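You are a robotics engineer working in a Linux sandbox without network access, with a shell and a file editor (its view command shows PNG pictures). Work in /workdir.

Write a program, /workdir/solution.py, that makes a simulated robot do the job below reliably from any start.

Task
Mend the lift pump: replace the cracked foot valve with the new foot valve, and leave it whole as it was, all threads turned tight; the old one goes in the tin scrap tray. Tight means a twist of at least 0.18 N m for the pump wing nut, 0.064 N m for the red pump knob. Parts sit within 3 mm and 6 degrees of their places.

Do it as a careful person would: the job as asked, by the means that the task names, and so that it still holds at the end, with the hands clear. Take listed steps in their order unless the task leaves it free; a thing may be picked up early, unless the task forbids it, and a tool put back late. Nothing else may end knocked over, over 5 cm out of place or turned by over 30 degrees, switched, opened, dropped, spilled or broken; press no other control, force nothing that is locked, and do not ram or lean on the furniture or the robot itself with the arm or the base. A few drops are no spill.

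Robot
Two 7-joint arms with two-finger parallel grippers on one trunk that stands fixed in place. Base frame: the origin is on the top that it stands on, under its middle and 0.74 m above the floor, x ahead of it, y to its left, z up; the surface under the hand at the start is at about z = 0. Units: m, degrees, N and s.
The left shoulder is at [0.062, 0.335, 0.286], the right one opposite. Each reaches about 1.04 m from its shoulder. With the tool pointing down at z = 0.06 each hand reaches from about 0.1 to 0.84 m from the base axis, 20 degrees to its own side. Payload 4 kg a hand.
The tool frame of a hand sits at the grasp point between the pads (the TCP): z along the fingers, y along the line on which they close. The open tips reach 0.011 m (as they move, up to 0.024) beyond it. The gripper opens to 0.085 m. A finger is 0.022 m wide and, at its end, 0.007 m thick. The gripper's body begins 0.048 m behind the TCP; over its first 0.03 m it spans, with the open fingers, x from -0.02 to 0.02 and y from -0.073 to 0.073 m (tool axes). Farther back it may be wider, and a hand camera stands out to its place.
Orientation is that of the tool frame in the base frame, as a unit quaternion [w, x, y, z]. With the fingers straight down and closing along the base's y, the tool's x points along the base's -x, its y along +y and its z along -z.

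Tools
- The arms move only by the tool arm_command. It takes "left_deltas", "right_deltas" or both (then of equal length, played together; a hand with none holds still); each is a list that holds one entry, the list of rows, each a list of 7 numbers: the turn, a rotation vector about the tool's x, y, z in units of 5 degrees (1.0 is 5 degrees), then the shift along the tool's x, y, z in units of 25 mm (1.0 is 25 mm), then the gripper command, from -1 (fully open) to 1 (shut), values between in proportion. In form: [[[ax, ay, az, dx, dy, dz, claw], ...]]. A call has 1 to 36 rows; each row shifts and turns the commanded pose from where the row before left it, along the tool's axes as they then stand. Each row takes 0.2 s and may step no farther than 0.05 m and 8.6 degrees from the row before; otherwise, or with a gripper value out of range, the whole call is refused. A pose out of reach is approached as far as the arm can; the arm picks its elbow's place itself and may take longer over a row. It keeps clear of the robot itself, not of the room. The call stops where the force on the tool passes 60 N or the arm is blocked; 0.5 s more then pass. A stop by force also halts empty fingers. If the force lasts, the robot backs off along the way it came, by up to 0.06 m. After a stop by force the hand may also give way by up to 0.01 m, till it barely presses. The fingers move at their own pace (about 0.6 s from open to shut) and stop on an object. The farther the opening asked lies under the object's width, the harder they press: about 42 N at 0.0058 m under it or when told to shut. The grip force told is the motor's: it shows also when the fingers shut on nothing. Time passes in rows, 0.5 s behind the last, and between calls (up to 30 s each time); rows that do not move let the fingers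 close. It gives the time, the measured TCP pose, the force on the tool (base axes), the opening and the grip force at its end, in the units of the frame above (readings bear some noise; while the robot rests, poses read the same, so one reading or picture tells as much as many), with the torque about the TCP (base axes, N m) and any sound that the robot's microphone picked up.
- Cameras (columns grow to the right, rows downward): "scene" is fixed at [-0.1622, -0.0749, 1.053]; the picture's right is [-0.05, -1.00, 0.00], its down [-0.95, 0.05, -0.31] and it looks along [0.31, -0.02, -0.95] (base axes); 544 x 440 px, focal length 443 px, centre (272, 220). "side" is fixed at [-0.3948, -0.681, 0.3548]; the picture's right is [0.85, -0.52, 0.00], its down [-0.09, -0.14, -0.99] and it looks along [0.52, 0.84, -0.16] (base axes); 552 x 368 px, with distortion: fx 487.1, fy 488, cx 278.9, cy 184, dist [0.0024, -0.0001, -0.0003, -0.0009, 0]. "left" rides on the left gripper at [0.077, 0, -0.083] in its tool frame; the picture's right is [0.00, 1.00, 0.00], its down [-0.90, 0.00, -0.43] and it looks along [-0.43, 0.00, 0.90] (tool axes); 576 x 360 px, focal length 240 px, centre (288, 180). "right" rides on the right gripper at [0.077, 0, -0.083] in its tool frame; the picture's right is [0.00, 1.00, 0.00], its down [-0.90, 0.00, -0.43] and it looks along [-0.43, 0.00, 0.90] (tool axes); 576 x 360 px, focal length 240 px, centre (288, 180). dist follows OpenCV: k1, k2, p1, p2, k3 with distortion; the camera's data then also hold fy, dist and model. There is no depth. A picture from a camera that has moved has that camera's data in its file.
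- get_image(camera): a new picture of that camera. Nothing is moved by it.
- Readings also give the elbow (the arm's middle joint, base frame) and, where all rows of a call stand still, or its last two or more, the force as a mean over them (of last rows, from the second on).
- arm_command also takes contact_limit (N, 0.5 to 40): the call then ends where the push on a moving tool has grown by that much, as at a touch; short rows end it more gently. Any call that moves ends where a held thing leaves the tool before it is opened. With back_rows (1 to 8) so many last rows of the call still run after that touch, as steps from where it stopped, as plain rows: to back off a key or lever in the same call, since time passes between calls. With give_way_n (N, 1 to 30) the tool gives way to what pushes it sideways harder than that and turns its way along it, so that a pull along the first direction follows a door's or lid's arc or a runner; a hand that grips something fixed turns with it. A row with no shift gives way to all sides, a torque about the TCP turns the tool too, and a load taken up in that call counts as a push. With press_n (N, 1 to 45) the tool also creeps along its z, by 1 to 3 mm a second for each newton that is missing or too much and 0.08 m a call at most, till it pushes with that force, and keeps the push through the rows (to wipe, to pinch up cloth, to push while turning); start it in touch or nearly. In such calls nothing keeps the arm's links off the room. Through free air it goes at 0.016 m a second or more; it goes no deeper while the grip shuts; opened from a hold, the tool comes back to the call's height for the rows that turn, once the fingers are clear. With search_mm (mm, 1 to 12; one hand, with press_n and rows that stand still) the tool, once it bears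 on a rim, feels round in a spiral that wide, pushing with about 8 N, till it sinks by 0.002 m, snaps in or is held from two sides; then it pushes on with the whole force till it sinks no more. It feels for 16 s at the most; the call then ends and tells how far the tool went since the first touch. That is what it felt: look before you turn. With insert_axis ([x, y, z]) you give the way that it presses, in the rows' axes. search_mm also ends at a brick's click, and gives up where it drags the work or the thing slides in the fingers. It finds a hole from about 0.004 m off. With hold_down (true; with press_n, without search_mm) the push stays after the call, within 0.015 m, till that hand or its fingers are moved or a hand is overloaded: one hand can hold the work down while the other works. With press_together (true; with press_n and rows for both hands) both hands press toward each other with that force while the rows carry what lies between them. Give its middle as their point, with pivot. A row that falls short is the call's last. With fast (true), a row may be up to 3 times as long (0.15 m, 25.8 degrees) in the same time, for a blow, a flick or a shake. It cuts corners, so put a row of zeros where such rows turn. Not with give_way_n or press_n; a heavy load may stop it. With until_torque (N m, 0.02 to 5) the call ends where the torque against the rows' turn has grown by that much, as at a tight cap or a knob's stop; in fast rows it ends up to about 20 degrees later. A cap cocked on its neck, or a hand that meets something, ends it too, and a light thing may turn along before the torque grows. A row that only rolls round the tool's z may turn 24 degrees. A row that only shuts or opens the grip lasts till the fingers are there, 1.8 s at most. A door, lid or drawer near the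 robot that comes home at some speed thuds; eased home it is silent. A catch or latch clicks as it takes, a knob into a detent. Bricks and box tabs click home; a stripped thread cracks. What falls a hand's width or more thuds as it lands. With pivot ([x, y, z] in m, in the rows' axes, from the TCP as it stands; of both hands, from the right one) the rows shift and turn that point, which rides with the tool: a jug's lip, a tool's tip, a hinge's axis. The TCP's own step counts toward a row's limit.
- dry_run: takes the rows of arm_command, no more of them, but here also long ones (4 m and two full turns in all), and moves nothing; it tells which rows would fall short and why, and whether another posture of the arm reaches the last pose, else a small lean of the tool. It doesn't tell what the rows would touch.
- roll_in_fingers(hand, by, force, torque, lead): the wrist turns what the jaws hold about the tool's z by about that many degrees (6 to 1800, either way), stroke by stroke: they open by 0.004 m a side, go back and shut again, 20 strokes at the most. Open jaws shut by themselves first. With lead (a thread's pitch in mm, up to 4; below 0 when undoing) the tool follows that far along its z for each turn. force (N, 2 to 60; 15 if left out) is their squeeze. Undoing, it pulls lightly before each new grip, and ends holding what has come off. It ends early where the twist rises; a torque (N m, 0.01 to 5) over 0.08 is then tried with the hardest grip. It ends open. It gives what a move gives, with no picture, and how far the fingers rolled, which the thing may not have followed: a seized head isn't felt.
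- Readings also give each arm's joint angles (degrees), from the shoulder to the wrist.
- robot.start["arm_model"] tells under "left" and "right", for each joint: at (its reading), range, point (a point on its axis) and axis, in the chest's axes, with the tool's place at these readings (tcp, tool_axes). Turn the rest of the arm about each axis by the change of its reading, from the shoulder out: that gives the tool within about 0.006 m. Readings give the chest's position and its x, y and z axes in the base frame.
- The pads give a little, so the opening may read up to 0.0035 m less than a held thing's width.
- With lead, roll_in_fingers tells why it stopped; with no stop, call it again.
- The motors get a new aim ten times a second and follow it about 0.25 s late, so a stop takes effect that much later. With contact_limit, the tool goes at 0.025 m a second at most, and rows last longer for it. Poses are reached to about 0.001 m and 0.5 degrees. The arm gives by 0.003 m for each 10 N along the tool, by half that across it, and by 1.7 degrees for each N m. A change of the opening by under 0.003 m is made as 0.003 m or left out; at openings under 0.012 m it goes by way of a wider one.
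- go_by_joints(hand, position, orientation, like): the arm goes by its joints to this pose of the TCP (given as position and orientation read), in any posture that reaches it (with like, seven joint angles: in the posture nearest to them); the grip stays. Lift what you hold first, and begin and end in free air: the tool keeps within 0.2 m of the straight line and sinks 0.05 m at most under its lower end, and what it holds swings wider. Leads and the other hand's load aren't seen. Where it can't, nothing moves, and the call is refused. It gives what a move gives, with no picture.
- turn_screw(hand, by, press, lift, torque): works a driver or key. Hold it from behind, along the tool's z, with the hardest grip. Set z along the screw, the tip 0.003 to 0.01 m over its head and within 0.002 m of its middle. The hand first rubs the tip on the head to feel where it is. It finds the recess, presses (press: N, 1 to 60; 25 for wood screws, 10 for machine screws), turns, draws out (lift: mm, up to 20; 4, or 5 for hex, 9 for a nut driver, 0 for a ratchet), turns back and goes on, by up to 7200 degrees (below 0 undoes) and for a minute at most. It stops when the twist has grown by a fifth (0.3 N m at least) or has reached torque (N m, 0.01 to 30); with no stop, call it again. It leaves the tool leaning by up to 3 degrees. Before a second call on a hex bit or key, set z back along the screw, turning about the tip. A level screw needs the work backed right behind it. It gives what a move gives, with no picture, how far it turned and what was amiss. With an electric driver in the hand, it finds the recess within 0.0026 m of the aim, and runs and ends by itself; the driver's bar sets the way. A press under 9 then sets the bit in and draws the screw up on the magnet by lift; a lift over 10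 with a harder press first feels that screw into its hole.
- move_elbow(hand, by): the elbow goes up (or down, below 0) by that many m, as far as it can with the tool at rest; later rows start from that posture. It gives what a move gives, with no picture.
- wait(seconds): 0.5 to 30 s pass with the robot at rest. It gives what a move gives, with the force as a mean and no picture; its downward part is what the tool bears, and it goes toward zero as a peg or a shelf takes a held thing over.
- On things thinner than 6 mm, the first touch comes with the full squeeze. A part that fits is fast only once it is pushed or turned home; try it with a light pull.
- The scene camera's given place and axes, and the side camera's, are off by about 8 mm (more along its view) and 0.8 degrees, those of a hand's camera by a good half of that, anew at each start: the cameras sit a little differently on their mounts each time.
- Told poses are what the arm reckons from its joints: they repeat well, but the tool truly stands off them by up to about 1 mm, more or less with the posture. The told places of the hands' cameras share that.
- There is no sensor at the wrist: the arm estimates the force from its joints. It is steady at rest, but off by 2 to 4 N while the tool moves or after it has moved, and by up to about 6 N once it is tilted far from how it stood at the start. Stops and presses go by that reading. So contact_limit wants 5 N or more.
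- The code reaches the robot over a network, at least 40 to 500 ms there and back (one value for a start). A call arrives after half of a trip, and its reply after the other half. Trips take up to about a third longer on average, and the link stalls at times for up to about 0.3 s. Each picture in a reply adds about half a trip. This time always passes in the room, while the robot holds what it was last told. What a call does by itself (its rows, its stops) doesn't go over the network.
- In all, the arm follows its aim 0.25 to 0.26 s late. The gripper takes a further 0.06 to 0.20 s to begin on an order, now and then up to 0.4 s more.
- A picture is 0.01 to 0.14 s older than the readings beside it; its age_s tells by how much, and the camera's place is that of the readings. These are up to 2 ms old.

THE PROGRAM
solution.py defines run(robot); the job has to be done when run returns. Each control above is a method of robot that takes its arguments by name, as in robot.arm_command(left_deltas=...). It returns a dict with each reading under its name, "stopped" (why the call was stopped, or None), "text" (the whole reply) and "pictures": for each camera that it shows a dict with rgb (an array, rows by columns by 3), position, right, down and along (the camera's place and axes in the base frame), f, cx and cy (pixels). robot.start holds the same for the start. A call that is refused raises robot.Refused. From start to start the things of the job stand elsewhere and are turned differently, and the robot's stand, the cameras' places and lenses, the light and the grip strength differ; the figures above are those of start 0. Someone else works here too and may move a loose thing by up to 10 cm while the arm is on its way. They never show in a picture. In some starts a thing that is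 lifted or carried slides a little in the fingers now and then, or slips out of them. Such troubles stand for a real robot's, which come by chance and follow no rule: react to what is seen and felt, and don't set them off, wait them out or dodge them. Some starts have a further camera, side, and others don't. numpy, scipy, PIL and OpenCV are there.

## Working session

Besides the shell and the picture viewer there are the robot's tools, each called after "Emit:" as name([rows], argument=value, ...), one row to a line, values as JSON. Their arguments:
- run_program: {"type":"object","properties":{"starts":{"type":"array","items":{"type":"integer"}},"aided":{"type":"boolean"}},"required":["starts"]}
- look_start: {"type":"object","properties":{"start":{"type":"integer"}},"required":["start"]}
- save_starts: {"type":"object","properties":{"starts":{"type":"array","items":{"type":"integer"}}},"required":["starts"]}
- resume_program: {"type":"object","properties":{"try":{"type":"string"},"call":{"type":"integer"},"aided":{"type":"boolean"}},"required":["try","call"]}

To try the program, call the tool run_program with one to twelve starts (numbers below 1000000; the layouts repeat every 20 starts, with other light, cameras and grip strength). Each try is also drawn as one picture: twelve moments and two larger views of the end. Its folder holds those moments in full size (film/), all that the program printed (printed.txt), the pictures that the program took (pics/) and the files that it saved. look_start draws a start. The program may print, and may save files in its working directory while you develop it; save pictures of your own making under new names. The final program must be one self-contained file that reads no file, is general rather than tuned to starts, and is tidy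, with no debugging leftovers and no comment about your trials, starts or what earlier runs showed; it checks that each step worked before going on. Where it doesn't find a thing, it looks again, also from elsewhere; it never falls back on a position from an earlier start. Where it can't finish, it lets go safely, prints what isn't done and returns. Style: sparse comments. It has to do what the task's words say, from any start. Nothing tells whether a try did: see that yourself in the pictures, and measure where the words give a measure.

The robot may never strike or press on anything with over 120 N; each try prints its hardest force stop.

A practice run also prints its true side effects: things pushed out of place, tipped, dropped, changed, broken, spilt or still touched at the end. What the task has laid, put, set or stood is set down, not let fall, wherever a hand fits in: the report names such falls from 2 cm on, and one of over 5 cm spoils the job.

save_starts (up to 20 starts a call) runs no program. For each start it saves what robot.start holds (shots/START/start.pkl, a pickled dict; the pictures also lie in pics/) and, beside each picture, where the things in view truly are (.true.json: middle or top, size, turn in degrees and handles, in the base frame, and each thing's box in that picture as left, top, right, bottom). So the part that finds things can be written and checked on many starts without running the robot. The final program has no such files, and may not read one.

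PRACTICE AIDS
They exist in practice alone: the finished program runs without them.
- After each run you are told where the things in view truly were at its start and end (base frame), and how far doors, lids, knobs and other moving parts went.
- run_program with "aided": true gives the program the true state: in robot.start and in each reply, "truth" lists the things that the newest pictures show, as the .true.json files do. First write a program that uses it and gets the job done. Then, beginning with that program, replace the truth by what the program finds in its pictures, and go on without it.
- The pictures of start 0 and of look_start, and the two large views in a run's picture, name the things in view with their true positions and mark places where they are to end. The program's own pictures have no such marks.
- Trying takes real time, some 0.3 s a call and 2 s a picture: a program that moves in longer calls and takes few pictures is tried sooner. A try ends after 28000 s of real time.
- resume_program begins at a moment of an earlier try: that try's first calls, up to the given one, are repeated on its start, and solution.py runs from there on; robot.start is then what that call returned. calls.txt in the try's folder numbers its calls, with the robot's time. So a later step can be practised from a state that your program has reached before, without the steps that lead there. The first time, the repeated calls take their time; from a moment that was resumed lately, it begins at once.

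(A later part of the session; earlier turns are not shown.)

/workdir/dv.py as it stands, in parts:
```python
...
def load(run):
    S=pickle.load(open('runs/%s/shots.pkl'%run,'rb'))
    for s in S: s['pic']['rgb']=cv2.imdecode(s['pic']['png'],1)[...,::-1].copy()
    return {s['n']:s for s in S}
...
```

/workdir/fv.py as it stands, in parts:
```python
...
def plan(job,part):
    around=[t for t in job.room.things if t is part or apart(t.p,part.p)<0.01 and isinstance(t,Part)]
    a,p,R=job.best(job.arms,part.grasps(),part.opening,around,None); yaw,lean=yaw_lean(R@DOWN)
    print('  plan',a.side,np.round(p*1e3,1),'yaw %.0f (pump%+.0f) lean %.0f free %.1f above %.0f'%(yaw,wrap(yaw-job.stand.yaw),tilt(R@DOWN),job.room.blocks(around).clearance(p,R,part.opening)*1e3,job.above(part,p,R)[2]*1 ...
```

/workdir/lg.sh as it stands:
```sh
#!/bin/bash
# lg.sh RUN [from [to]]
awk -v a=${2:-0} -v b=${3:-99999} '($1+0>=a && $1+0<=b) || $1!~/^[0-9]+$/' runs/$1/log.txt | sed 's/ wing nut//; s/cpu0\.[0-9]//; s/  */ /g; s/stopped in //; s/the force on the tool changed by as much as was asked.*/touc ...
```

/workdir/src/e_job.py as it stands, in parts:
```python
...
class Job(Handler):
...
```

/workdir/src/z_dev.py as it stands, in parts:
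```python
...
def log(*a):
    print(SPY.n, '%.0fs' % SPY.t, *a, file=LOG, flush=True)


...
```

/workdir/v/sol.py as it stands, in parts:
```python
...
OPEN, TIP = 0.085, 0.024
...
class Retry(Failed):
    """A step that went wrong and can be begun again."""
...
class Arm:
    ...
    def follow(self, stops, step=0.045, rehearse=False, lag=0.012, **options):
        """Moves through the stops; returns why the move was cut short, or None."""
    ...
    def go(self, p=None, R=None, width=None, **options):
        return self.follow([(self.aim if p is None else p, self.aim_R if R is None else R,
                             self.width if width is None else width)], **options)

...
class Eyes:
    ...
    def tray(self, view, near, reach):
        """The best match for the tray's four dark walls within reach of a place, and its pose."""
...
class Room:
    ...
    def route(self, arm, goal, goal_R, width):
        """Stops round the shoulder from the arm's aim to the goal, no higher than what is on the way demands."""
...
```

View /workdir/v/a.png

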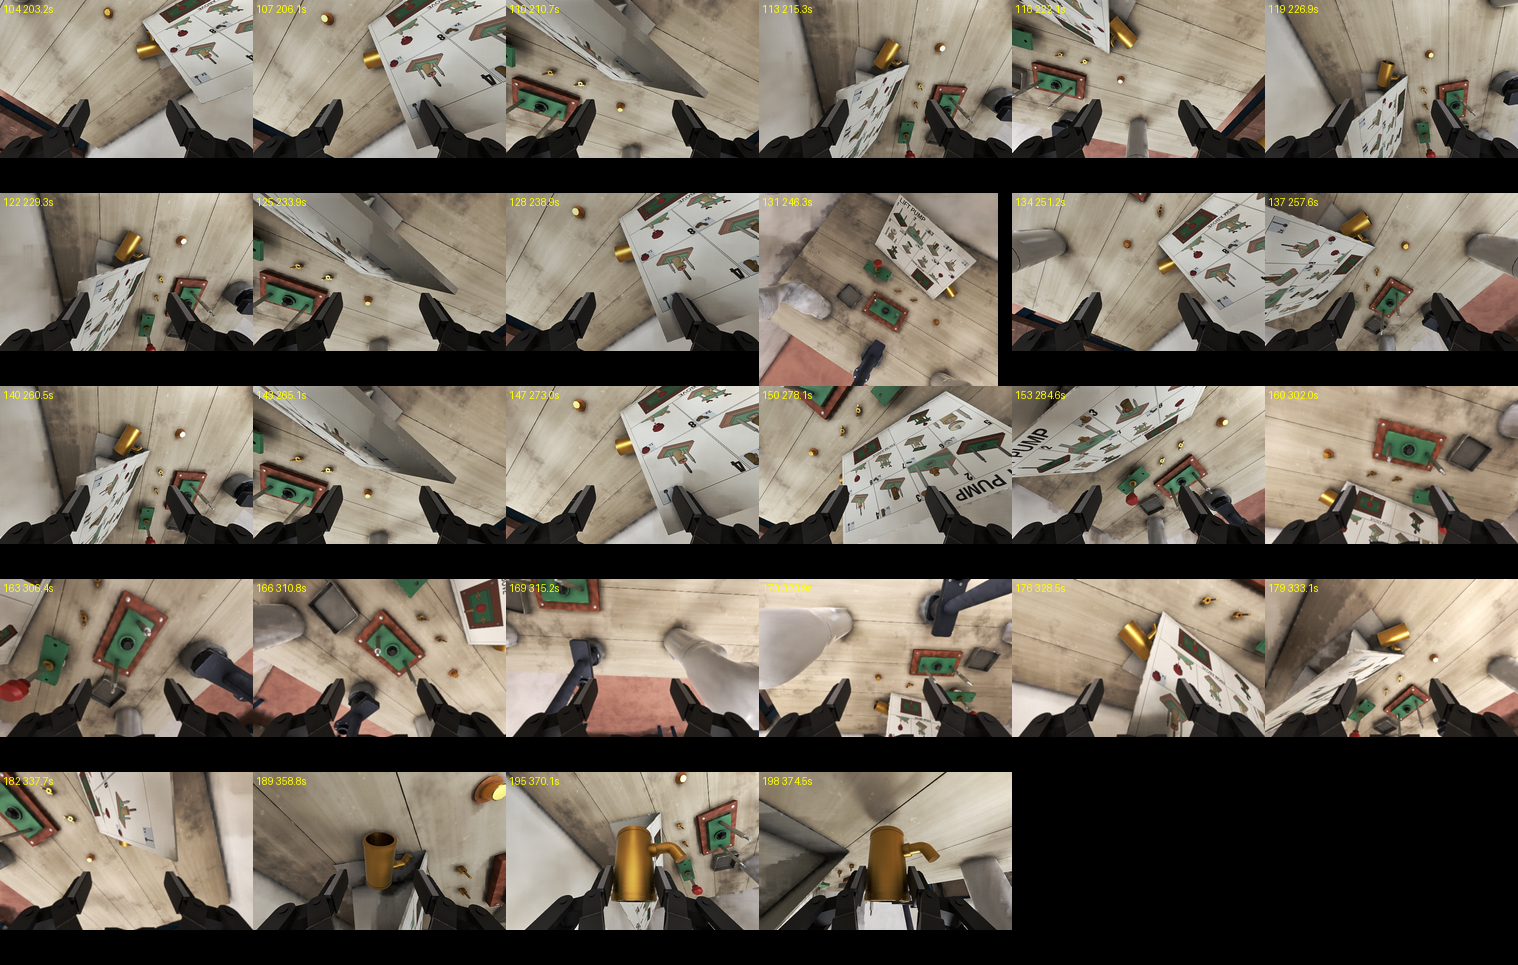

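```bash
cd /workdir && for s in 3 13 2 5; do echo == $s; n=$(grep TOPPLED runs/047_start$s/log.txt | cut -d' ' -f1); W=150 ./lg.sh 047_start$s $n | grep -v "match \|recover\|hunt\|pull" | head -22; done; python3 - <<'E'
for s in (3,13,2,5):
    calls=[l.split() for l in open('runs/047_start%d/calls.txt'%s)]
    print(s,' '.join('%s%s'%(c[0],c[3]) for c in calls if c[3] in('move_elbow','go_by_joints')))
E
```

```text
== 3
99 202s TOPPLED barrel
114 222s study 1.0 barrel [403.1 -73.6 21.4] y151 t88 ERR [ 1.7 -0. -2.5] dy70.4 (true y81 t90) | l g85.2 F[-1 0 -2] cpu4.2
117 232s examine 1.0 barrel [402.4 -73.5 21.4] y151 t88 ERR [ 1. 0.2 -2.5] dy70.5 (true y81 t90) | l g75.2 F[-1 -1 -1] 
120 239s grip barrel [402.4 -73.5 21.4] y151 t88 ERR [ 1. 0.2 -2.5] dy70.5 (true y81 t90) | l g49.6 F[-1 -1 1] 
123 242s check_grip barrel [402.5 -73.9 134.1] y158 t94 ERR [ 4.5 -1.3 -0.4] dy66.7 (true y91 t90) | l g49.6 F[-2 0 -6] 
128 249s check_grip barrel [345.5 -67.4 54.3] y-179 t10 ERR [ 1.2 -1.7 4.4] dy3.9 (true y177 t0) | l g49.6 F[ 4 5 -6] 
130 253s stop: row 1 (left): touch
130 253s lower -0.0022 barrel [346.2 -67.5 2.1] y-178 t11 ERR [ 1.5 -1.9 -47.7] dy5.4 (true y177 t0) | l g49.6 F[ 3 4 -5] 
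132 256s release barrel [346.2 -67.5 0. ] y-178 t0 ERR [ -3.6 5. -52. ] dy5.4 (true y177 t0) | l g75.2 F[ 4 4 -3] 
147 277s study 1.0 barrel [350.6 -72.1 -0. ] y179 t0 ERR [ 1. 1.4 -0. ] dy-0.2 (true y179 t0) | l g85.2 F[ 1 1 -2] cpu3.7
147 277s stand_up barrel [350.6 -72.1 -0. ] y179 t0 ERR [ 1. 1.4 -0. ] dy-0.2 (true y179 t0) | l g85.2 F[ 1 1 -2] cpu4.7
147 277s == step 5 scrap
== 13
98 204s TOPPLED barrel
113 224s study 1.0 barrel [ 427.9 -325.5 17.4] y143 t53 ERR [11. -5.5 -3.2] dy-29.6 (true y173 t52) | r g85.1 F[-1 -1 0] cpu4.0
116 235s examine 1.0 barrel [ 428.7 -324.6 17.4] y144 t53 ERR [11.3 -4.3 -3.2] dy-29.0 (true y173 t52) | r g75.2 F[0 0 2] 
119 243s grip barrel [ 428.7 -324.6 17.4] y144 t53 ERR [11.3 -4.3 -3.2] dy-29.0 (true y173 t52) | r g49.7 F[0 0 0] 
122 246s check_grip barrel [ 430.9 -317.8 181.3] y144 t43 ERR [13.4 0.8 -1.2] dy-28.9 (true y173 t52) | r g49.7 F[ 0 -1 -5] 
128 256s check_grip barrel [ 373.9 -367.2 49.6] y136 t2 ERR [13.5 -1.7 1.8] dy-36.4 (true y172 t9) | r g49.7 F[-1 -1 -4] 
130 260s stop: row 1 (right): touch
130 260s lower 0.0018 barrel [ 374.6 -365. 1.8] y135 t0 ERR [ 13.3 -1.1 -45.2] dy-36.9 (true y172 t9) | r g49.7 F[-2 -1 -4] 
132 262s release barrel [ 374.6 -365. 0. ] y135 t0 ERR [ 13.3 -1.2 -47. ] dy-36.9 (true y172 t9) | r g75.2 F[-2 -2 0] 
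146 282s study 1.0 barrel [ 367.6 -375.7 -0. ] y173 t0 ERR [-0.9 -0.4 -0. ] dy0.7 (true y172 t0) | r g85.1 F[-1 0 0] cpu3.2
146 282s stand_up barrel [ 367.6 -375.7 -0. ] y173 t0 ERR [-0.9 -0.4 -0. ] dy0.7 (true y172 t0) | r g85.1 F[-1 0 0] cpu4.1
146 282s == step 5 scrap
== 2
82 159s TOPPLED plunger
113 212s study 1.0 plunger [406. 169.7 0. ] y-78 t0 ERR [-1. -0.3 -0. ] dy-0.6 (true y-77 t0) | l g85.3 F[ 0 0 -1] cpu4.9
120 232s examine 1.0 plunger [407.5 169.7 0. ] y-77 t0 ERR [ 0.5 -0.3 0. ] dy0.2 (true y-77 t0) | r g65.1 F[0 1 1] 
123 239s grip plunger [407.5 169.7 0. ] y-77 t0 ERR [ 0.5 -0.3 0. ] dy0.2 (true y-77 t0) | r g37.6 F[2 2 3] 
128 242s check_grip plunger [359.7 154.9 29.2] y-75 t1 ERR [ 0.5 -1. -0.9] dy0.9 (true y-76 t0) | r g37.6 F[ 2 0 -4] 
130 245s stop: row 1 (right): touch
130 245s lower -0.0005 plunger [361.3 156.1 -0.5] y-75 t0 ERR [ 1.4 -0. -30.5] dy0.8 (true y-76 t0) | r g37.6 F[0 0 0] 
132 247s release plunger [361.3 156.1 0. ] y-75 t0 ERR [ 1.3 0.1 -30. ] dy0.8 (true y-76 t0) | r g65.1 F[2 2 0] 
133 247s examine 1.0 plunger [361.8 156.3 0. ] y-75 t0 ERR [ 0.8 -0.7 0. ] dy0.7 (true y-76 t0) | r g65.1 F[2 2 0] 
133 247s == step 4 take_off barrel
136 252s examine 1.0 barrel [210.6 5.5 30. ] y-89 t0 ERR [1.1 0.3 0. ] dy0.6 (true y-90 t0) | r g75.2 F[0 2 0] 
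139 258s grip barrel [210.6 5.5 30. ] y-89 t0 ERR [1.1 0.3 0. ] dy0.6 (true y-90 t0) | r g50.0 F[ 2 3 -1] 
144 263s check_grip barrel [ 329.8 -191.7 25.5] y-149 t6 ERR [2. 2.1 3.2] dy3.2 (true y-152 t0) | r g49.6 F[ 0 1 -4] 
146 266s stop: row 1 (right): touch
146 266s lower 0.0067 barrel [ 330.5 -189.2 6.7] y-155 t0 ERR [ 2.2 1.6 -14.4] dy-2.9 (true y-152 t0) | r g49.6 F[ 1 1 -3] 
148 268s release barrel [ 330.5 -189.2 0. ] y-155 t0 ERR [ 2.3 1.4 -21. ] dy-2.9 (true y-152 t0) | r g75.2 F[ 0 -1 0] 
149 268s examine 1.0 barrel [ 329. -191.6 -0. ] y-157 t0 ERR [ 1.5 -0.6 0. ] dy-0.5 (true y-157 t0) | r g75.2 F[ 0 -1 0] 
149 268s == step 5 scrap
== 5
82 173s TOPPLED plunger x
110 225s study 1.0 plunger [333.5 286.7 11.5] y-92 t42 ERR [0.6 0.2 0.6] dy0.3 (true y-92 t43) | l g85.0 F[ 1 -1 2] cpu4.6
117 247s examine 1.0 plunger [332.2 283. 11.5] y-92 t42 ERR [-0.5 -3.5 0.6] dy0.5 (true y-92 t43) | r g65.1 F[1 0 1] 
120 253s grip plunger [332.2 283. 11.5] y-92 t42 ERR [-0.5 -3.5 0.6] dy0.5 (true y-92 t43) | r g37.8 F[0 0 0] 
123 256s check_grip plunger [331.5 188.9 39.8] y-92 t1 ERR [-0. -0.8 0.8] dy0.4 (true y-92 t1) | r g37.8 F[ 1 0 -5] 
126 260s check_grip plunger [330.8 199.4 29.9] y-18 t1 ERR [ 1.1 -0.2 0.9] dy-0.2 (true y-18 t1) | r g37.8 F[-1 -1 -4] 
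128 264s stop: row 1 (right): touch
128 264s lower 0.0016 plunger [331. 199.8 1.7] y-17 t0 ERR [ 1.8 0.1 -27.3] dy0.7 (true y-18 t1) | r g37.8 F[ 0 -2 -3] 
130 266s release plunger [331. 199.8 0. ] y-17 t0 ERR [ 2. -0.2 -29. ] dy0.7 (true y-18 t1) | r g65.5 F[ 0 0 -1] 
142 282s study 1.0 plunger [330.3 199.3 -0. ] y-17 t0 ERR [ 0.3 0.3 -0. ] dy-0.2 (true y-17 t0) | r g85.0 F[ 1 -1 0] cpu4.9
142 282s == step 4 take_off barrel
145 290s examine 1.0 barrel [209. 5.1 30. ] y-90 t0 ERR [-0.5 0. 0. ] dy0.4 (true y-90 t0) | r g75.3 F[0 0 0] 
148 296s grip barrel [209. 5.1 30. ] y-90 t0 ERR [-0.5 0. 0. ] dy0.4 (true y-90 t0) | r g49.9 F[ 1 0 -1] 
153 304s check_grip barrel [ 372.6 -310.6 30. ] y176 t2 ERR [ 0.1 0.4 -0.3] dy1.1 (true y175 t1) | r g49.9 F[ 0 -1 -5] 
155 308s stop: row 1 (right): touch
155 308s lower -0.0005 barrel [ 375.6 -309.8 -0.5] y175 t0 ERR [ 2.2 0.5 -30.5] dy0.0 (true y175 t1) | r g49.9 F[ 0 0 -4] 
157 311s release barrel [ 375.6 -309.8 0. ] y175 t0 ERR [ 2.3 0.6 -30. ] dy0.0 (true y175 t1) | r g75.7 F[ 1 1 -2] 
158 311s examine 1.0 barrel [ 374.1 -310.7 0. ] y173 t0 ERR [ 0.3 -0.4 0. ] dy0.5 (true y173 t0) | r g75.7 F[ 1 1 -2] 
158 311s == step 5 scrap
3 8go_by_joints 17move_elbow 146move_elbow
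13 8go_by_joints 127move_elbow
2 8go_by_joints 88go_by_joints 89go_by_joints 116go_by_joints 117go_by_joints
5 8go_by_joints 88go_by_joints 89go_by_joints 113go_by_joints 114go_by_joints
```

View /workdir/runs/047_start13/film.png

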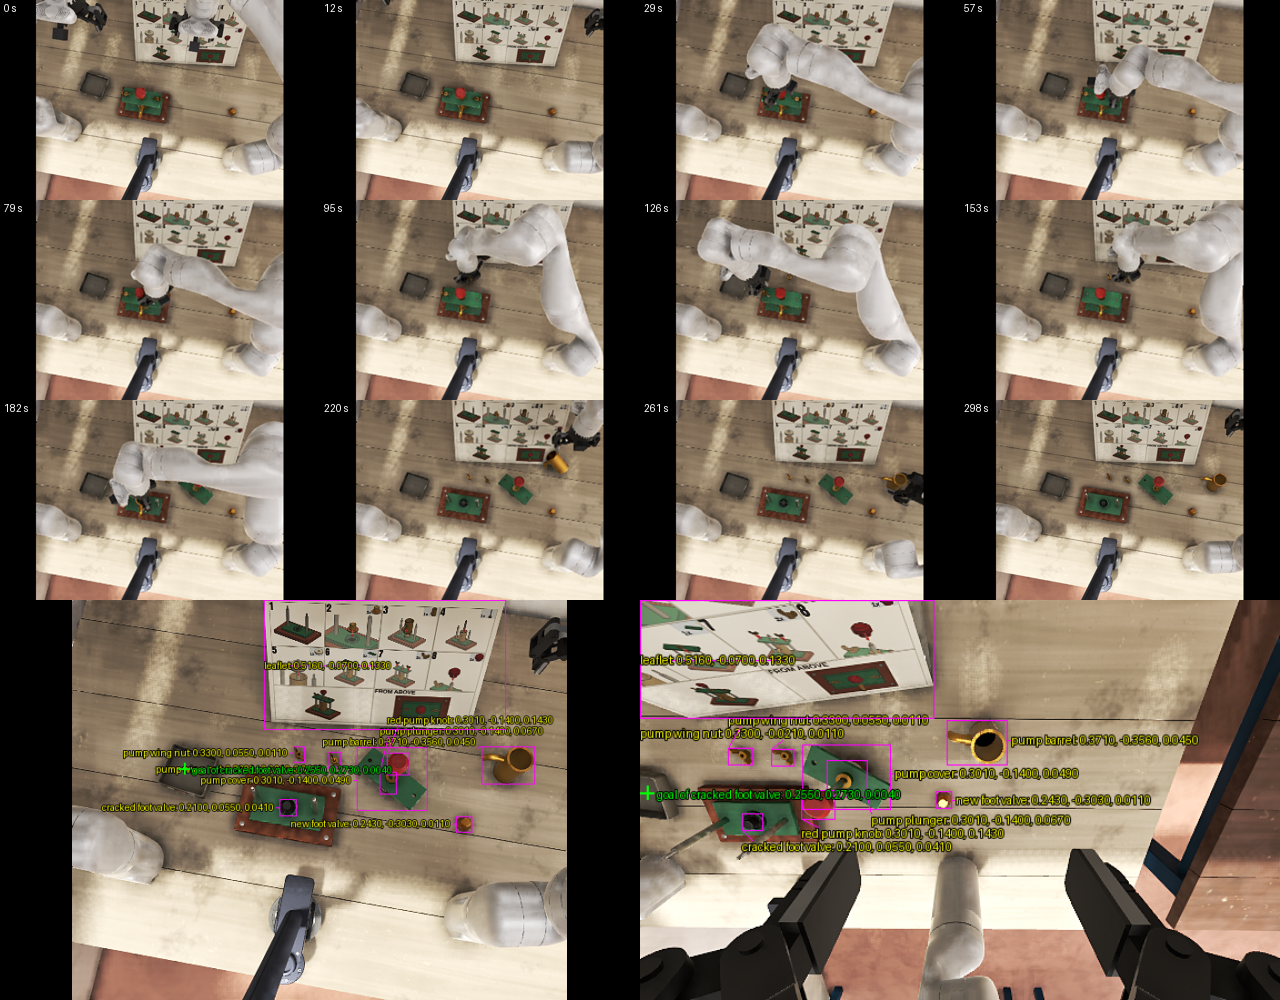

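```bash
cd /workdir && ls hook*; for f in hook_drop*.py; do echo "# $f"; cat $f; done | head -70; sed -n 120,170p src/z_dev.py
```

```text
hook_phase.py
hook_shoot.py
hook_tight.py
hook_topple.py
hook_tray.py
# hook_drop*.py
def tray(self, *a):
    r = _tray(self, *a)
    log('     tray %.2f' % r[0], r[1] and np.round(r[1][0] * 1000))
    return r


def attempt(self, step, *args):
    SPY.k += 1
    if SNAP and SPY.k < SNAP[0]:
        return
    log('== step', SPY.k, step.__name__, *[a.name for a in args])
    SPY.snaps[SPY.k] = SPY.n, state(self)
    return _attempt(self, step, *args)


Eyes.best, Eyes.tray, Job.attempt = best, tray, attempt
SHOOT = False


def felt(self, nut, push, way, wing):
    arm, stud, W = self.worker, self.home(nut), spun(wing)
    F, T = np.array(arm.force), np.array(SPY.reply[arm.side + '_ft_torque'])
    tips, yaw = (arm.p + TIP * arm.R[:, 2] - stud) @ W * 1000, ''
    if SHOOT:
        SPY.tag = 'felt'
        self.eyes.look(arm)
        o = [o for o in SPY.truth if 'wing nut' in o['name'] and apart(o['centre'], stud) < 0.01]
        yaw = o and 'true %.0f (pump %.0f)' % (wrap(o[0]['yaw'] - wing, 180), wrap(o[0]['yaw'] - self.stand.yaw, 180))
    log('   felt push %.1f way %.1f lag %s F%s twist %.2f tips %s' % (push, way * 1000, np.round((arm.p - arm.aim) @ W * 1000, 1), np.round(F @ W, 1), (T + np.cross(arm.p - stud, F))[2], np.round(tips, 1)), yaw)


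Job.felt = felt


def run(robot):
    global SPY
    SPY = Spy(robot)
    SPY.k = -1
    if SNAP:
        SPY.n, SPY.start = SNAP[1], SNAP[3]
    SPY.job = job = Job(SPY)
    if SNAP:
        restore(job, base64.b64decode(SNAP[2]))
    try:
        job.run()
    except Exception:
        log(traceback.format_exc())
        print(traceback.format_exc()[-600:])
    finally:
        pickle.dump(SPY.shots, open('shots.pkl', 'wb'))
        pickle.dump(SPY.snaps, open('snaps.pkl', 'wb'))cat: 'hook_drop*.py': No such file or directory
```

```bash
cd /workdir && cat > hook_drop.py <<'E'
_travel = Job.travel
def travel(self, arm, p, R, width=None):
    part = arm.load
    if part and not hasattr(self, 'plan'):
        self.rng = np.random.default_rng(int(abs(self.tray.p[0]) * 1e7))
        self.plan = {name: self.rng.integers(2) for name in ('barrel', self.rng.choice(['plunger', 'plunger', 'new valve', 'cracked valve', 'first wing nut']))}
    if part and part.name in self.plan:
        self.plan[part.name] -= 1
        if self.plan[part.name] < 0:
            del self.plan[part.name]
            stops = self.room.route(arm, p, R, arm.width)
            k = self.rng.integers(len(stops))
            arm.follow(stops[:k + 1])
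            arm.load, part.held, part.seen = None, None, False
            arm.go(width=min(arm.gap + 0.02, OPEN))
            log('TOPPLED', part.name, np.round(part.p * 1000), k, len(stops))
            raise Retry('test drop ' + part.name)
    return _travel(self, arm, p, R, width)
Job.travel = travel

def spin_down(self, nut):
    nut.undone = 0
    return True
Job.spin_down, Job.push_wing = spin_down, lambda self, nut: True
E
python3 build.py dev hook_drop.py
```

```text
(no output)
```

Emit:
run_program(starts=[0,4,6,7,8,9,10,12], aided=true)

```text
start 0: the program ran to its end; ended at 448 s after 315 calls; force stops 0; side effects: pump barrel is still touched; pressed on yard end wall with the arm or base; picture: runs/048_start0/film.png
truly, at the start (base frame, m): new foot valve middle [0.031, -0.11, 0.011], turned -149.0 degrees; pump barrel middle [0.19, -0.045, 0.075], turned -90.0 degrees; pump plunger middle [0.21, -0.045, 0.119], turned -90.0 degrees; white rod guide middle [0.21, -0.045, 0.123], turned -90.0 degrees; pump cover middle [0.21, -0.045, 0.142], turned -90.0 degrees; pump wing nut middle [0.21, 0.011, 0.153], turned -90.0 degrees; pump wing nut middle [0.21, -0.101, 0.153], turned -90.0 degrees; red pump knob middle [0.21, -0.045, 0.195], turned -90.0 degrees; tin scrap tray top [0.3, 0.136, 0.004], turned -111.0 degrees; leaflet middle [0.575, 0.014, 0.133], turned -99.0 degrees; tin scrap tray middle [0.3, 0.136, 0.012], turned -111.0 degrees
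truly, at the end (base frame, m): new foot valve middle [0.209, -0.046, 0.041], turned -127.0 degrees; pump barrel middle [0.4, 0.355, 0.389], turned 143.0 degrees; pump plunger middle [0.301, -0.225, 0.067], turned -91.0 degrees; white rod guide middle [0.301, -0.225, 0.03], turned -91.0 degrees; pump cover middle [0.301, -0.226, 0.049], turned -90.0 degrees; pump wing nut middle [0.328, -0.12, 0.011], turned -62.0 degrees; pump wing nut middle [0.328, -0.046, 0.011], turned -4.0 degrees; red pump knob middle [0.301, -0.225, 0.143], turned -91.0 degrees; cracked foot valve middle [0.227, 0.199, 0.015], turned -45.0 degrees; tin scrap tray top [0.226, 0.198, 0.004], turned -166.0 degrees; tin scrap tray middle [0.226, 0.198, 0.012], turned -166.0 degrees
Trying again: test drop plunger
Trying again: test drop barrel
Trying again: the way was blocked: stopped in row 7 (left hand): the arm was blocked (upper arm on something outside); the commanded pose is now the measured one
Trying again: the barrel slipped out
Trying again: the way was blocked: stopped in row 8 (left hand): the arm was blocked (upper arm on something outside); the commanded pose is now the measured one
Trying again: the way was blocked: stopped in row 8 (left hand): the arm was blocked (upper arm on something outside); the commanded pose is now the measured one
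Trying again: the way was blocked: stopped in row 8 (left hand): the arm was blocked (upper arm on something outside); the commanded pose is now the measured one
Trying again: the way was blocked: stopped in row 8 (left hand): the arm was blocked (upper arm on something outside); the commanded pose is now the measured one
Trying again: the way was blocked: stopped in row 8 (left hand): the arm was blocked (upper arm on something outside); the commanded pose is now the measured one
Trying again: the way was blocked: stopped in row 8 (left hand): the arm was blocked (upper arm on something outside); the commanded pose is now the measured one
Trying again: the way was blocked: stopped in row 8 (left hand): the arm was blocked (upper arm on something outside); the commanded pose is now the measured one
Trying again: the way was blocked: stopped in row 8 (left hand): the arm was blocked (upper arm on something outside); the commanded pose is now the measured one
Stopped, as it went wrong too often. Not done: put in the barrel; put on the plunger and cover; tighten the first wing nut; tighten the second wing nut; take the hand away.
While letting go: the way was blocked: stopped in row 8 (left hand): the arm was blocked (upper arm on something outside); the commanded pose is now the measured one
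While letting go: the way was blocked: stopped in row 8 (left hand): the arm was blocked (upper arm on something outside); the commanded pose is now the measured one

start 4: the program ran to its end; ended at 625 s after 415 calls; force stops 0; side effects: none; picture: runs/048_start4/film.png
truly, at the start (base frame, m): new foot valve middle [0.261, -0.146, 0.011], turned 106.0 degrees; pump barrel middle [0.24, 0.105, 0.075], turned -90.0 degrees; pump plunger middle [0.26, 0.105, 0.119], turned -90.0 degrees; pump cover middle [0.26, 0.105, 0.142], turned -90.0 degrees; pump wing nut middle [0.26, 0.161, 0.153], turned -90.0 degrees; pump wing nut middle [0.26, 0.049, 0.153], turned -90.0 degrees; red pump knob middle [0.26, 0.105, 0.195], turned -90.0 degrees; tin scrap tray top [0.222, 0.343, 0.004], turned -75.0 degrees; leaflet middle [0.602, -0.002, 0.133], turned -75.0 degrees; tin scrap tray middle [0.222, 0.343, 0.012], turned -75.0 degrees
truly, at the end (base frame, m): new foot valve middle [0.259, 0.105, 0.041], turned -171.0 degrees; pump barrel middle [0.241, 0.105, 0.075], turned -90.0 degrees; pump plunger middle [0.261, 0.106, 0.119], turned -61.0 degrees; pump cover middle [0.261, 0.105, 0.142], turned -90.0 degrees; pump wing nut middle [0.26, 0.161, 0.159], turned -133.0 degrees; pump wing nut middle [0.26, 0.049, 0.159], turned -110.0 degrees; red pump knob middle [0.261, 0.106, 0.195], turned -61.0 degrees; cracked foot valve middle [0.224, 0.352, 0.015], turned -90.0 degrees; tin scrap tray top [0.222, 0.343, 0.004], turned -75.0 degrees
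Trying again: test drop barrel
Trying again: the fingers missed the barrel
Trying again: the fingers missed the barrel
Trying again: the fingers missed the barrel
Trying again: the fingers missed the barrel
Trying again: the barrel slipped out
The pump is mended.

start 6: the program ran to its end; ended at 680 s after 429 calls; force stops 0; side effects: none; picture: runs/048_start6/film.png
truly, at the start (base frame, m): new foot valve middle [0.073, -0.187, 0.011], turned 27.0 degrees; pump barrel middle [0.19, 0.055, 0.075], turned -90.0 degrees; pump plunger middle [0.21, 0.055, 0.119], turned -90.0 degrees; white rod guide middle [0.21, 0.055, 0.123], turned -90.0 degrees; pump cover middle [0.21, 0.055, 0.142], turned -90.0 degrees; pump wing nut middle [0.21, 0.111, 0.153], turned -90.0 degrees; pump wing nut middle [0.21, -0.001, 0.153], turned -90.0 degrees; red pump knob middle [0.21, 0.055, 0.195], turned -90.0 degrees; tin scrap tray top [0.315, 0.228, 0.004], turned -63.0 degrees; tin scrap tray middle [0.315, 0.228, 0.012], turned -63.0 degrees; leaflet middle [0.62, -0.005, 0.133], turned -89.0 degrees
truly, at the end (base frame, m): new foot valve middle [0.21, 0.055, 0.041], turned -48.0 degrees; pump barrel middle [0.191, 0.054, 0.075], turned -90.0 degrees; pump plunger middle [0.211, 0.055, 0.119], turned -91.0 degrees; white rod guide middle [0.21, 0.055, 0.123], turned -91.0 degrees; pump cover middle [0.21, 0.056, 0.142], turned -90.0 degrees; pump wing nut middle [0.21, 0.111, 0.159], turned -131.0 degrees; pump wing nut middle [0.21, -0.001, 0.159], turned -110.0 degrees; red pump knob middle [0.211, 0.055, 0.195], turned -91.0 degrees; cracked foot valve middle [0.329, 0.239, 0.015], turned -105.0 degrees; tin scrap tray top [0.321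, 0.231, 0.004], turned -62.0 degrees
Trying again: test drop barrel
Trying again: the fingers missed the barrel
Trying again: test drop plunger
The pump is mended.

start 7: the program ran to its end; ended at 485 s after 279 calls; force stops 0; side effects: none; picture: runs/048_start7/film.png
truly, at the start (base frame, m): new foot valve middle [0.543, 0.237, 0.011], turned -44.0 degrees; pump barrel middle [0.455, 0.11, 0.075], turned -180.0 degrees; pump plunger middle [0.455, 0.09, 0.119], turned 180.0 degrees; pump cover middle [0.455, 0.09, 0.142], turned -180.0 degrees; pump wing nut middle [0.511, 0.09, 0.153], turned -180.0 degrees; pump wing nut middle [0.399, 0.09, 0.153], turned -180.0 degrees; red pump knob middle [0.455, 0.09, 0.195], turned 180.0 degrees; tin scrap tray top [0.634, 0.019, 0.004], turned 171.0 degrees; leaflet middle [0.47, -0.231, 0.133], turned 178.0 degrees; tin scrap tray middle [0.634, 0.019, 0.012], turned 171.0 degrees
truly, at the end (base frame, m): new foot valve middle [0.455, 0.089, 0.041], turned -116.0 degrees; pump barrel middle [0.455, 0.109, 0.075], turned 180.0 degrees; pump plunger middle [0.315, 0.007, 0.028], turned -51.0 degrees; white rod guide middle [0.325, 0.036, 0.025], turned 178.0 degrees; pump cover middle [0.318, 0.017, 0.028], turned 155.0 degrees; pump wing nut middle [0.395, 0.208, 0.011], turned -93.0 degrees; pump wing nut middle [0.455, -0.031, 0.011], turned -152.0 degrees; red pump knob middle [0.289, -0.064, 0.036], turned -51.0 degrees; cracked foot valve middle [0.636, 0.013, 0.015], turned 165.0 degrees; tin scrap tray top [0.634, 0.019, 0.004], turned 171.0 degrees
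Trying again: test drop barrel
Trying again: test drop plunger
Stopped, as the plunger is nowhere to be seen. Not done: put on the plunger and cover; tighten the first wing nut; tighten the second wing nut; take the hand away.

start 8: the program ran to its end; ended at 616 s after 346 calls; force stops 0; side effects: none; picture: runs/048_start8/film.png
truly, at the start (base frame, m): new foot valve middle [0.23, -0.228, 0.011], turned -1.0 degrees; pump barrel middle [0.24, 0.155, 0.075], turned -90.0 degrees; pump plunger middle [0.26, 0.155, 0.119], turned -90.0 degrees; white rod guide middle [0.26, 0.155, 0.123], turned -90.0 degrees; pump cover middle [0.26, 0.155, 0.142], turned -90.0 degrees; pump wing nut middle [0.26, 0.211, 0.153], turned -90.0 degrees; pump wing nut middle [0.26, 0.099, 0.153], turned -90.0 degrees; red pump knob middle [0.26, 0.155, 0.195], turned -90.0 degrees; tin scrap tray top [0.271, 0.398, 0.004], turned -69.0 degrees; leaflet middle [0.561, 0.188, 0.133], turned -84.0 degrees; tin scrap tray middle [0.271, 0.398, 0.012], turned -69.0 degrees
truly, at the end (base frame, m): pump barrel middle [0.24, 0.156, 0.075], turned -91.0 degrees; pump plunger middle [0.386, 0.071, 0.026], turned -139.0 degrees; white rod guide middle [0.364, 0.097, 0.025], turned -139.0 degrees; pump cover middle [0.377, 0.082, 0.027], turned -141.0 degrees; pump wing nut middle [0.387, 0.026, 0.007], turned -36.0 degrees; pump wing nut middle [0.38, 0.14, 0.011], turned -133.0 degrees; red pump knob middle [0.436, 0.014, 0.027], turned -139.0 degrees; cracked foot valve middle [0.275, 0.398, 0.015], turned -75.0 degrees; tin scrap tray top [0.271, 0.398, 0.004], turned -69.0 degrees
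Trying again: test drop barrel
Trying again: the new valve slipped out
Trying again: test drop plunger
Stopped, as the plunger is nowhere to be seen. Not done: put on the plunger and cover; tighten the first wing nut; tighten the second wing nut; take the hand away.

start 9: the program ran to its end; ended at 681 s after 433 calls; force stops 0; side effects: pump nut1 is still touched; picture: runs/048_start9/film.png
truly, at the start (base frame, m): new foot valve middle [0.199, -0.187, 0.011], turned 149.0 degrees; pump barrel middle [0.19, 0.005, 0.075], turned -90.0 degrees; pump plunger middle [0.21, 0.005, 0.119], turned -90.0 degrees; white rod guide middle [0.21, 0.005, 0.123], turned -90.0 degrees; pump cover middle [0.21, 0.005, 0.142], turned -90.0 degrees; pump wing nut middle [0.21, 0.061, 0.153], turned -90.0 degrees; pump wing nut middle [0.21, -0.051, 0.153], turned -90.0 degrees; red pump knob middle [0.21, 0.005, 0.195], turned -90.0 degrees; tin scrap tray top [0.209, 0.237, 0.004], turned -102.0 degrees; leaflet middle [0.542, -0.1, 0.133], turned -102.0 degrees; tin scrap tray middle [0.209, 0.237, 0.012], turned -102.0 degrees
truly, at the end (base frame, m): new foot valve middle [0.211, 0.005, 0.041], turned -90.0 degrees; pump barrel middle [0.19, 0.005, 0.075], turned -92.0 degrees; pump plunger middle [0.21, 0.005, 0.119], turned -99.0 degrees; white rod guide middle [0.21, 0.004, 0.123], turned -90.0 degrees; pump cover middle [0.21, 0.005, 0.142], turned -90.0 degrees; pump wing nut middle [0.329, -0.071, 0.011], turned -126.0 degrees; pump wing nut middle [0.385, 0.335, 0.381], turned -57.0 degrees; red pump knob middle [0.21, 0.005, 0.195], turned -99.0 degrees; cracked foot valve middle [0.215, 0.242, 0.015], turned -91.0 degrees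; tin scrap tray top [0.209, 0.237, 0.004], turned -102.0 degrees; tin scrap tray middle [0.209, 0.237, 0.012], turned -102.0 degrees
Trying again: test drop barrel
Trying again: test drop plunger
Trying again: the way was blocked: stopped in row 10 (left hand): the arm was blocked; the commanded pose is now the measured one
Trying again: the way was blocked: stopped in row 10 (left hand): the arm was blocked; the commanded pose is now the measured one
Trying again: the way was blocked: stopped in row 10 (left hand): the arm was blocked (upper arm on something outside); the commanded pose is now the measured one
Trying again: the way was blocked: stopped in row 10 (left hand): the arm was blocked (upper arm on something outside); the commanded pose is now the measured one
Trying again: the way was blocked: stopped in row 10 (left hand): the arm was blocked (upper arm on something outside); the commanded pose is now the measured one
Trying again: the way was blocked: stopped in row 10 (left hand): the arm was blocked (upper arm on something outside); the commanded pose is now the measured one
Trying again: the way was blocked: stopped in row 10 (left hand): the arm was blocked; the commanded pose is now the measured one
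Trying again: the way was blocked: stopped in row 10 (left hand): the arm was blocked; the commanded pose is now the measured one
Stopped, as it went wrong too often. Not done: tighten the first wing nut; tighten the second wing nut; take the hand away.
While letting go: the way was blocked: stopped in row 10 (left hand): the arm was blocked (upper arm on something outside); the commanded pose is now the measured one
While letting go: the way was blocked: stopped in row 10 (left hand): the arm was blocked; the commanded pose is now the measured one

start 10: the program ran to its end; ended at 451 s after 262 calls; force stops 0; side effects: none; picture: runs/048_start10/film.png
truly, at the start (base frame, m): new foot valve middle [0.328, -0.032, 0.011], turned 100.0 degrees; pump barrel middle [0.355, 0.11, 0.075], turned -180.0 degrees; pump plunger middle [0.355, 0.09, 0.119], turned 180.0 degrees; white rod guide middle [0.355, 0.09, 0.123], turned 180.0 degrees; pump cover middle [0.355, 0.09, 0.142], turned -180.0 degrees; pump wing nut middle [0.411, 0.09, 0.153], turned -180.0 degrees; pump wing nut middle [0.299, 0.09, 0.153], turned -180.0 degrees; red pump knob middle [0.355, 0.09, 0.195], turned 180.0 degrees; tin scrap tray top [0.563, 0.173, 0.004], turned -161.0 degrees; leaflet middle [0.409, -0.248, 0.133], turned -170.0 degrees
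truly, at the end (base frame, m): new foot valve middle [0.355, 0.089, 0.041], turned 102.0 degrees; pump barrel middle [0.355, 0.109, 0.075], turned 179.0 degrees; pump plunger middle [0.356, 0.09, 0.119], turned -180.0 degrees; white rod guide middle [0.355, 0.089, 0.123], turned -180.0 degrees; pump cover middle [0.355, 0.089, 0.142], turned -180.0 degrees; pump wing nut middle [0.411, 0.09, 0.159], turned 146.0 degrees; pump wing nut middle [0.299, 0.09, 0.159], turned 139.0 degrees; red pump knob middle [0.356, 0.09, 0.195], turned -180.0 degrees; cracked foot valve middle [0.566, 0.174, 0.015], turned 180.0 degrees; tin scrap tray top [0.563, 0.173, 0.004], turned -161.0 degrees; leaflet middle [0.41, -0.255, 0.133], turned -170.0 degrees
Trying again: test drop barrel
The pump is mended.

start 12: the program ran to its end; ended at 483 s after 333 calls; force stops 0; side effects: none; picture: runs/048_start12/film.png
truly, at the start (base frame, m): new foot valve middle [0.275, -0.266, 0.011], turned -162.0 degrees; pump barrel middle [0.19, 0.005, 0.075], turned -90.0 degrees; pump plunger middle [0.21, 0.005, 0.119], turned -90.0 degrees; white rod guide middle [0.21, 0.005, 0.123], turned -90.0 degrees; pump cover middle [0.21, 0.005, 0.142], turned -90.0 degrees; pump wing nut middle [0.21, 0.061, 0.153], turned -90.0 degrees; pump wing nut middle [0.21, -0.051, 0.153], turned -90.0 degrees; red pump knob middle [0.21, 0.005, 0.195], turned -90.0 degrees; tin scrap tray top [0.164, 0.176, 0.004], turned -77.0 degrees; leaflet middle [0.572, -0.074, 0.133], turned -96.0 degrees
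truly, at the end (base frame, m): new foot valve middle [0.211, 0.005, 0.041], turned 2.0 degrees; pump barrel middle [0.189, 0.007, 0.075], turned -92.0 degrees; pump plunger middle [0.21, 0.006, 0.119], turned -100.0 degrees; white rod guide middle [0.21, 0.005, 0.123], turned -88.0 degrees; pump cover middle [0.21, 0.005, 0.142], turned -91.0 degrees; pump wing nut middle [0.21, 0.061, 0.159], turned -111.0 degrees; pump wing nut middle [0.21, -0.051, 0.159], turned -111.0 degrees; red pump knob middle [0.21, 0.006, 0.195], turned -100.0 degrees; cracked foot valve middle [0.169, 0.183, 0.015], turned -147.0 degrees; tin scrap tray top [0.164, 0.176, 0.004], turned -77.0 degrees; leaflet middle [0.574, -0.075, 0.133], turned -96.0 degrees
Trying again: test drop barrel
Trying again: test drop plunger
The pump is mended.
```

```bash
cd /workdir && cp old/final_046.py solution.py; cat > post.py <<'E'
"""post.py RUN from to: arm state at the pictures"""
import sys,pickle,numpy as np,mock
sys.modules['__main__'].__dict__.update({k:v for k,v in mock.S.__dict__.items() if isinstance(v,type)})
np.set_printoptions(precision=2,suppress=True)
for q in pickle.load(open('runs/%s/shots.pkl'%sys.argv[1],'rb')):
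    if int(sys.argv[2])<=q['n']<=int(sys.argv[3]):
        S=pickle.loads(q['state']); a=next(a for a in S['arms'] if a['side']==S['active'])
        print(q['n'],q['tag'][:22],a['side'][0],a['p'],'j',np.round(a['joints']).astype(int),'el',np.array(a['elbow']))
E
n=$(grep -m1 "blocked" runs/048_start0/log.txt | cut -d' ' -f1); W=130 ./lg.sh 048_start0 $((n-45)) $((n+8)) | grep -v "match \|hunt\|pull"; python3 post.py 048_start0 $((n-30)) $((n+20)); n=$(grep -m1 "blocked" runs/048_start9/log.txt | cut -d' ' -f1); W=130 ./lg.sh 048_start9 $((n-40)) $((n+3)) | grep -v "match \|hunt\|pull"; python3 post.py 048_start9 $((n-30)) $((n+20))
```

```text
104 180s check_grip plunger [ 297.4 -227.2 28.6] y-90 t1 ERR [-1.7 -1.2 -1.4] dy0.1 (true y-90 t1) | l g37.5 F[-1 1 -5] 
106 184s stop: row 1 (left): touch
106 184s lower -0.0009 plunger [ 298.4 -227.2 -0.9] y-90 t0 ERR [ -1.3 -1.1 -30.9] dy0.1 (true y-90 t1) | l g37.5 F[1 0 0] 
108 186s release plunger [ 298.4 -227.2 0. ] y-90 t0 ERR [ -1.6 -1.2 -30. ] dy0.1 (true y-90 t1) | l g65.1 F[ 0 0 -1] 
109 186s examine 1.0 plunger [ 299.8 -226.5 0. ] y-90 t0 ERR [-1.2 -1.5 0. ] dy-0.2 (true y-90 t0) | l g65.1 F[ 0 0 -1] 
109 186s == step 4 take_off barrel
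112 190s examine 1.0 barrel [208.1 -46.7 30. ] y-90 t0 ERR [-1.4 -1.7 0. ] dy-0.0 (true y-90 t0) | l g75.2 F[-1 1 -1] 
115 196s grip barrel [208.1 -46.7 30. ] y-90 t0 ERR [-1.4 -1.7 0. ] dy-0.0 (true y-90 t0) | l g49.9 F[1 2 1] 
119 202s sound: heard: thud
119 202s TOPPLED barrel [259. -4. 137.] 3 15
122 206s recover | l g82.3 F[ 0 0 -1] 
125 208s MOVED? tin scrap tray [0.3, 0.136, 0.012] -111.0 0 [0.226, 0.198, 0.012] -166.0 0
134 219s study 1.0 barrel [272.3 86.2 22.9] y-169 t89 ERR [ 0.1 -1.1 -1.4] dy72.3 (true y119 t90) | l g85.1 F[1 3 0] cpu3.5
137 225s examine 1.0 barrel [271.4 85.1 22.9] y-169 t89 ERR [-0.9 -2. -1.4] dy72.5 (true y119 t90) | l g75.2 F[0 1 2] 
140 231s grip barrel [271.4 85.1 22.9] y-169 t89 ERR [-0.9 -2. -1.4] dy72.5 (true y119 t90) | l g49.7 F[-2 2 -1] 
143 234s check_grip barrel [272.5 85.2 124.7] y-159 t81 ERR [-3.7 -1. -0.7] dy-86.8 (true y108 t90) | l g49.7 F[ 1 1 -6] 
147 240s stop: row 7 (left): the arm was blocked (upper arm on something outside)
149 243s stand_up RAISED Retry the way was blocked: row 7 (left): the arm was blocked (upper arm on something outside)
154 247s stop: row 4 (left): the held thing left the tool
154 247s sound: heard: thud
125 hunt barrel l [ 0.26 -0.    0.32] j [ 29  15 -39  90  10  78 111] el [0.16 0.29 0.69]
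128 study barrel l [0.3  0.12 0.17] j [ 17  14 -29 120  10  48 100] el [0.16 0.31 0.69]
131 study barrel l [0.3  0.12 0.17] j [ 33  12  -9 120   3  47  -2] el [0.14 0.29 0.7 ]
134 study barrel l [0.3  0.12 0.17] j [  48   12    9  121   -2   47 -106] el [0.12 0.27 0.7 ]
137 examine barrel l [0.31 0.1  0.09] j [ 21  35  -7 111 -17  53 -33] el [0.29 0.25 0.63]
143 check_grip barrel l [0.31 0.1  0.14] j [ 21  29  -7 108 -16  62 -36] el [0.25 0.26 0.65]
162 hunt barrel l [0.34 0.31 0.32] j [-20  -2 -22 106  -1  76 123] el [0.04 0.33 0.71]
165 study barrel l [0.57 0.29 0.17] j [ -7  36 -19  84  12  62 101] el [0.3  0.37 0.63]
326 515s release plunger [210.5 5.3 52. ] y-90 t0 ERR [ 0.5 0.3 -29. ] dy0.4 (true y-90 t0) | r g65.3 F[-1 1 -2] 
327 515s examine 1.0 plunger [209.9 5.1 52. ] y-90 t0 ERR [-0.1 0.1 0. ] dy0.5 (true y-90 t0) | r g65.3 F[-1 1 -2] 
330 521s stop: row 1 (right): touch
331 522s press_cover 1.0 first [329.8 5.6 0. ] y-180 t0 ERR [-30.2 42.6 4. ] dy50.5 (true y130 t90) | r g20.1 F[ 0 0 -2] 
334 526s stop: row 1 (right): touch
335 528s press_cover 1.0 second [329.2 -69.9 0. ] y-135 t0 ERR [ 0.2 1.1 -0. ] dy-9.0 (true y-126 t0) | r g20.1 F[0 0 0] 
335 528s == step 9 fasten first
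338 531s examine 0.0 first [329.8 5.6 0. ] y-180 t0 ERR [-30.2 42.6 4. ] dy50.5 (true y130 t90) | r g34.0 F[-1 0 0] 
350 546s study 1.0 first [368.6 -29.6 5.3] y-31 t88 ERR [ 0.1 0.4 -1.4] dy18.6 (true y130 t90) | r g85.1 F[0 0 0] cpu2.3
357 566s examine 1.0 first [369.8 -30.3 5.3] y-35 t88 ERR [ 0.9 0.2 -1.4] dy15.3 (true y130 t90) | l g56.4 F[0 0 1] 
360 571s grip first [369.8 -30.3 5.3] y-35 t88 ERR [ 0.9 0.2 -1.4] dy15.3 (true y130 t90) | l g14.9 F[-1 -2 12] 
366 579s stop: row 10 (left): the arm was blocked
367 580s stop: row 1 (left): the arm was blocked (upper arm on something outside)
368 582s stand_up RAISED Retry the way was blocked: row 10 (left): the arm was blocked
368 582s start_thread RAISED Retry the way was blocked: row 10 (left): the arm was blocked
368 582s fasten RAISED Retry the way was blocked: row 10 (left): the arm was blocked
338 examine first wing nut r [0.33 0.01 0.08] j [ 54  34   5 108  -4  38 -46] el [ 0.2  -0.14  0.63]
341 hunt first wing nut r [0.33 0.01 0.32] j [  68   17   23   85   -6   79 -114] el [ 0.11 -0.22  0.69]
344 study first wing nut r [ 0.36 -0.03  0.11] j [ 59  31  20 108 -15  43 -95] el [ 0.18 -0.15  0.64]
347 study first wing nut r [ 0.36 -0.03  0.11] j [ 37  31 -10 108   8  42  -6] el [ 0.23 -0.21  0.65]
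350 study first wing nut r [ 0.36 -0.03  0.11] j [ 17  37 -40 107  32  47  81] el [ 0.3  -0.26  0.62]
357 examine first wing nut l [ 0.35 -0.04  0.08] j [ 52  46 -25  95  48  63  39] el [0.25 0.09 0.58]
```

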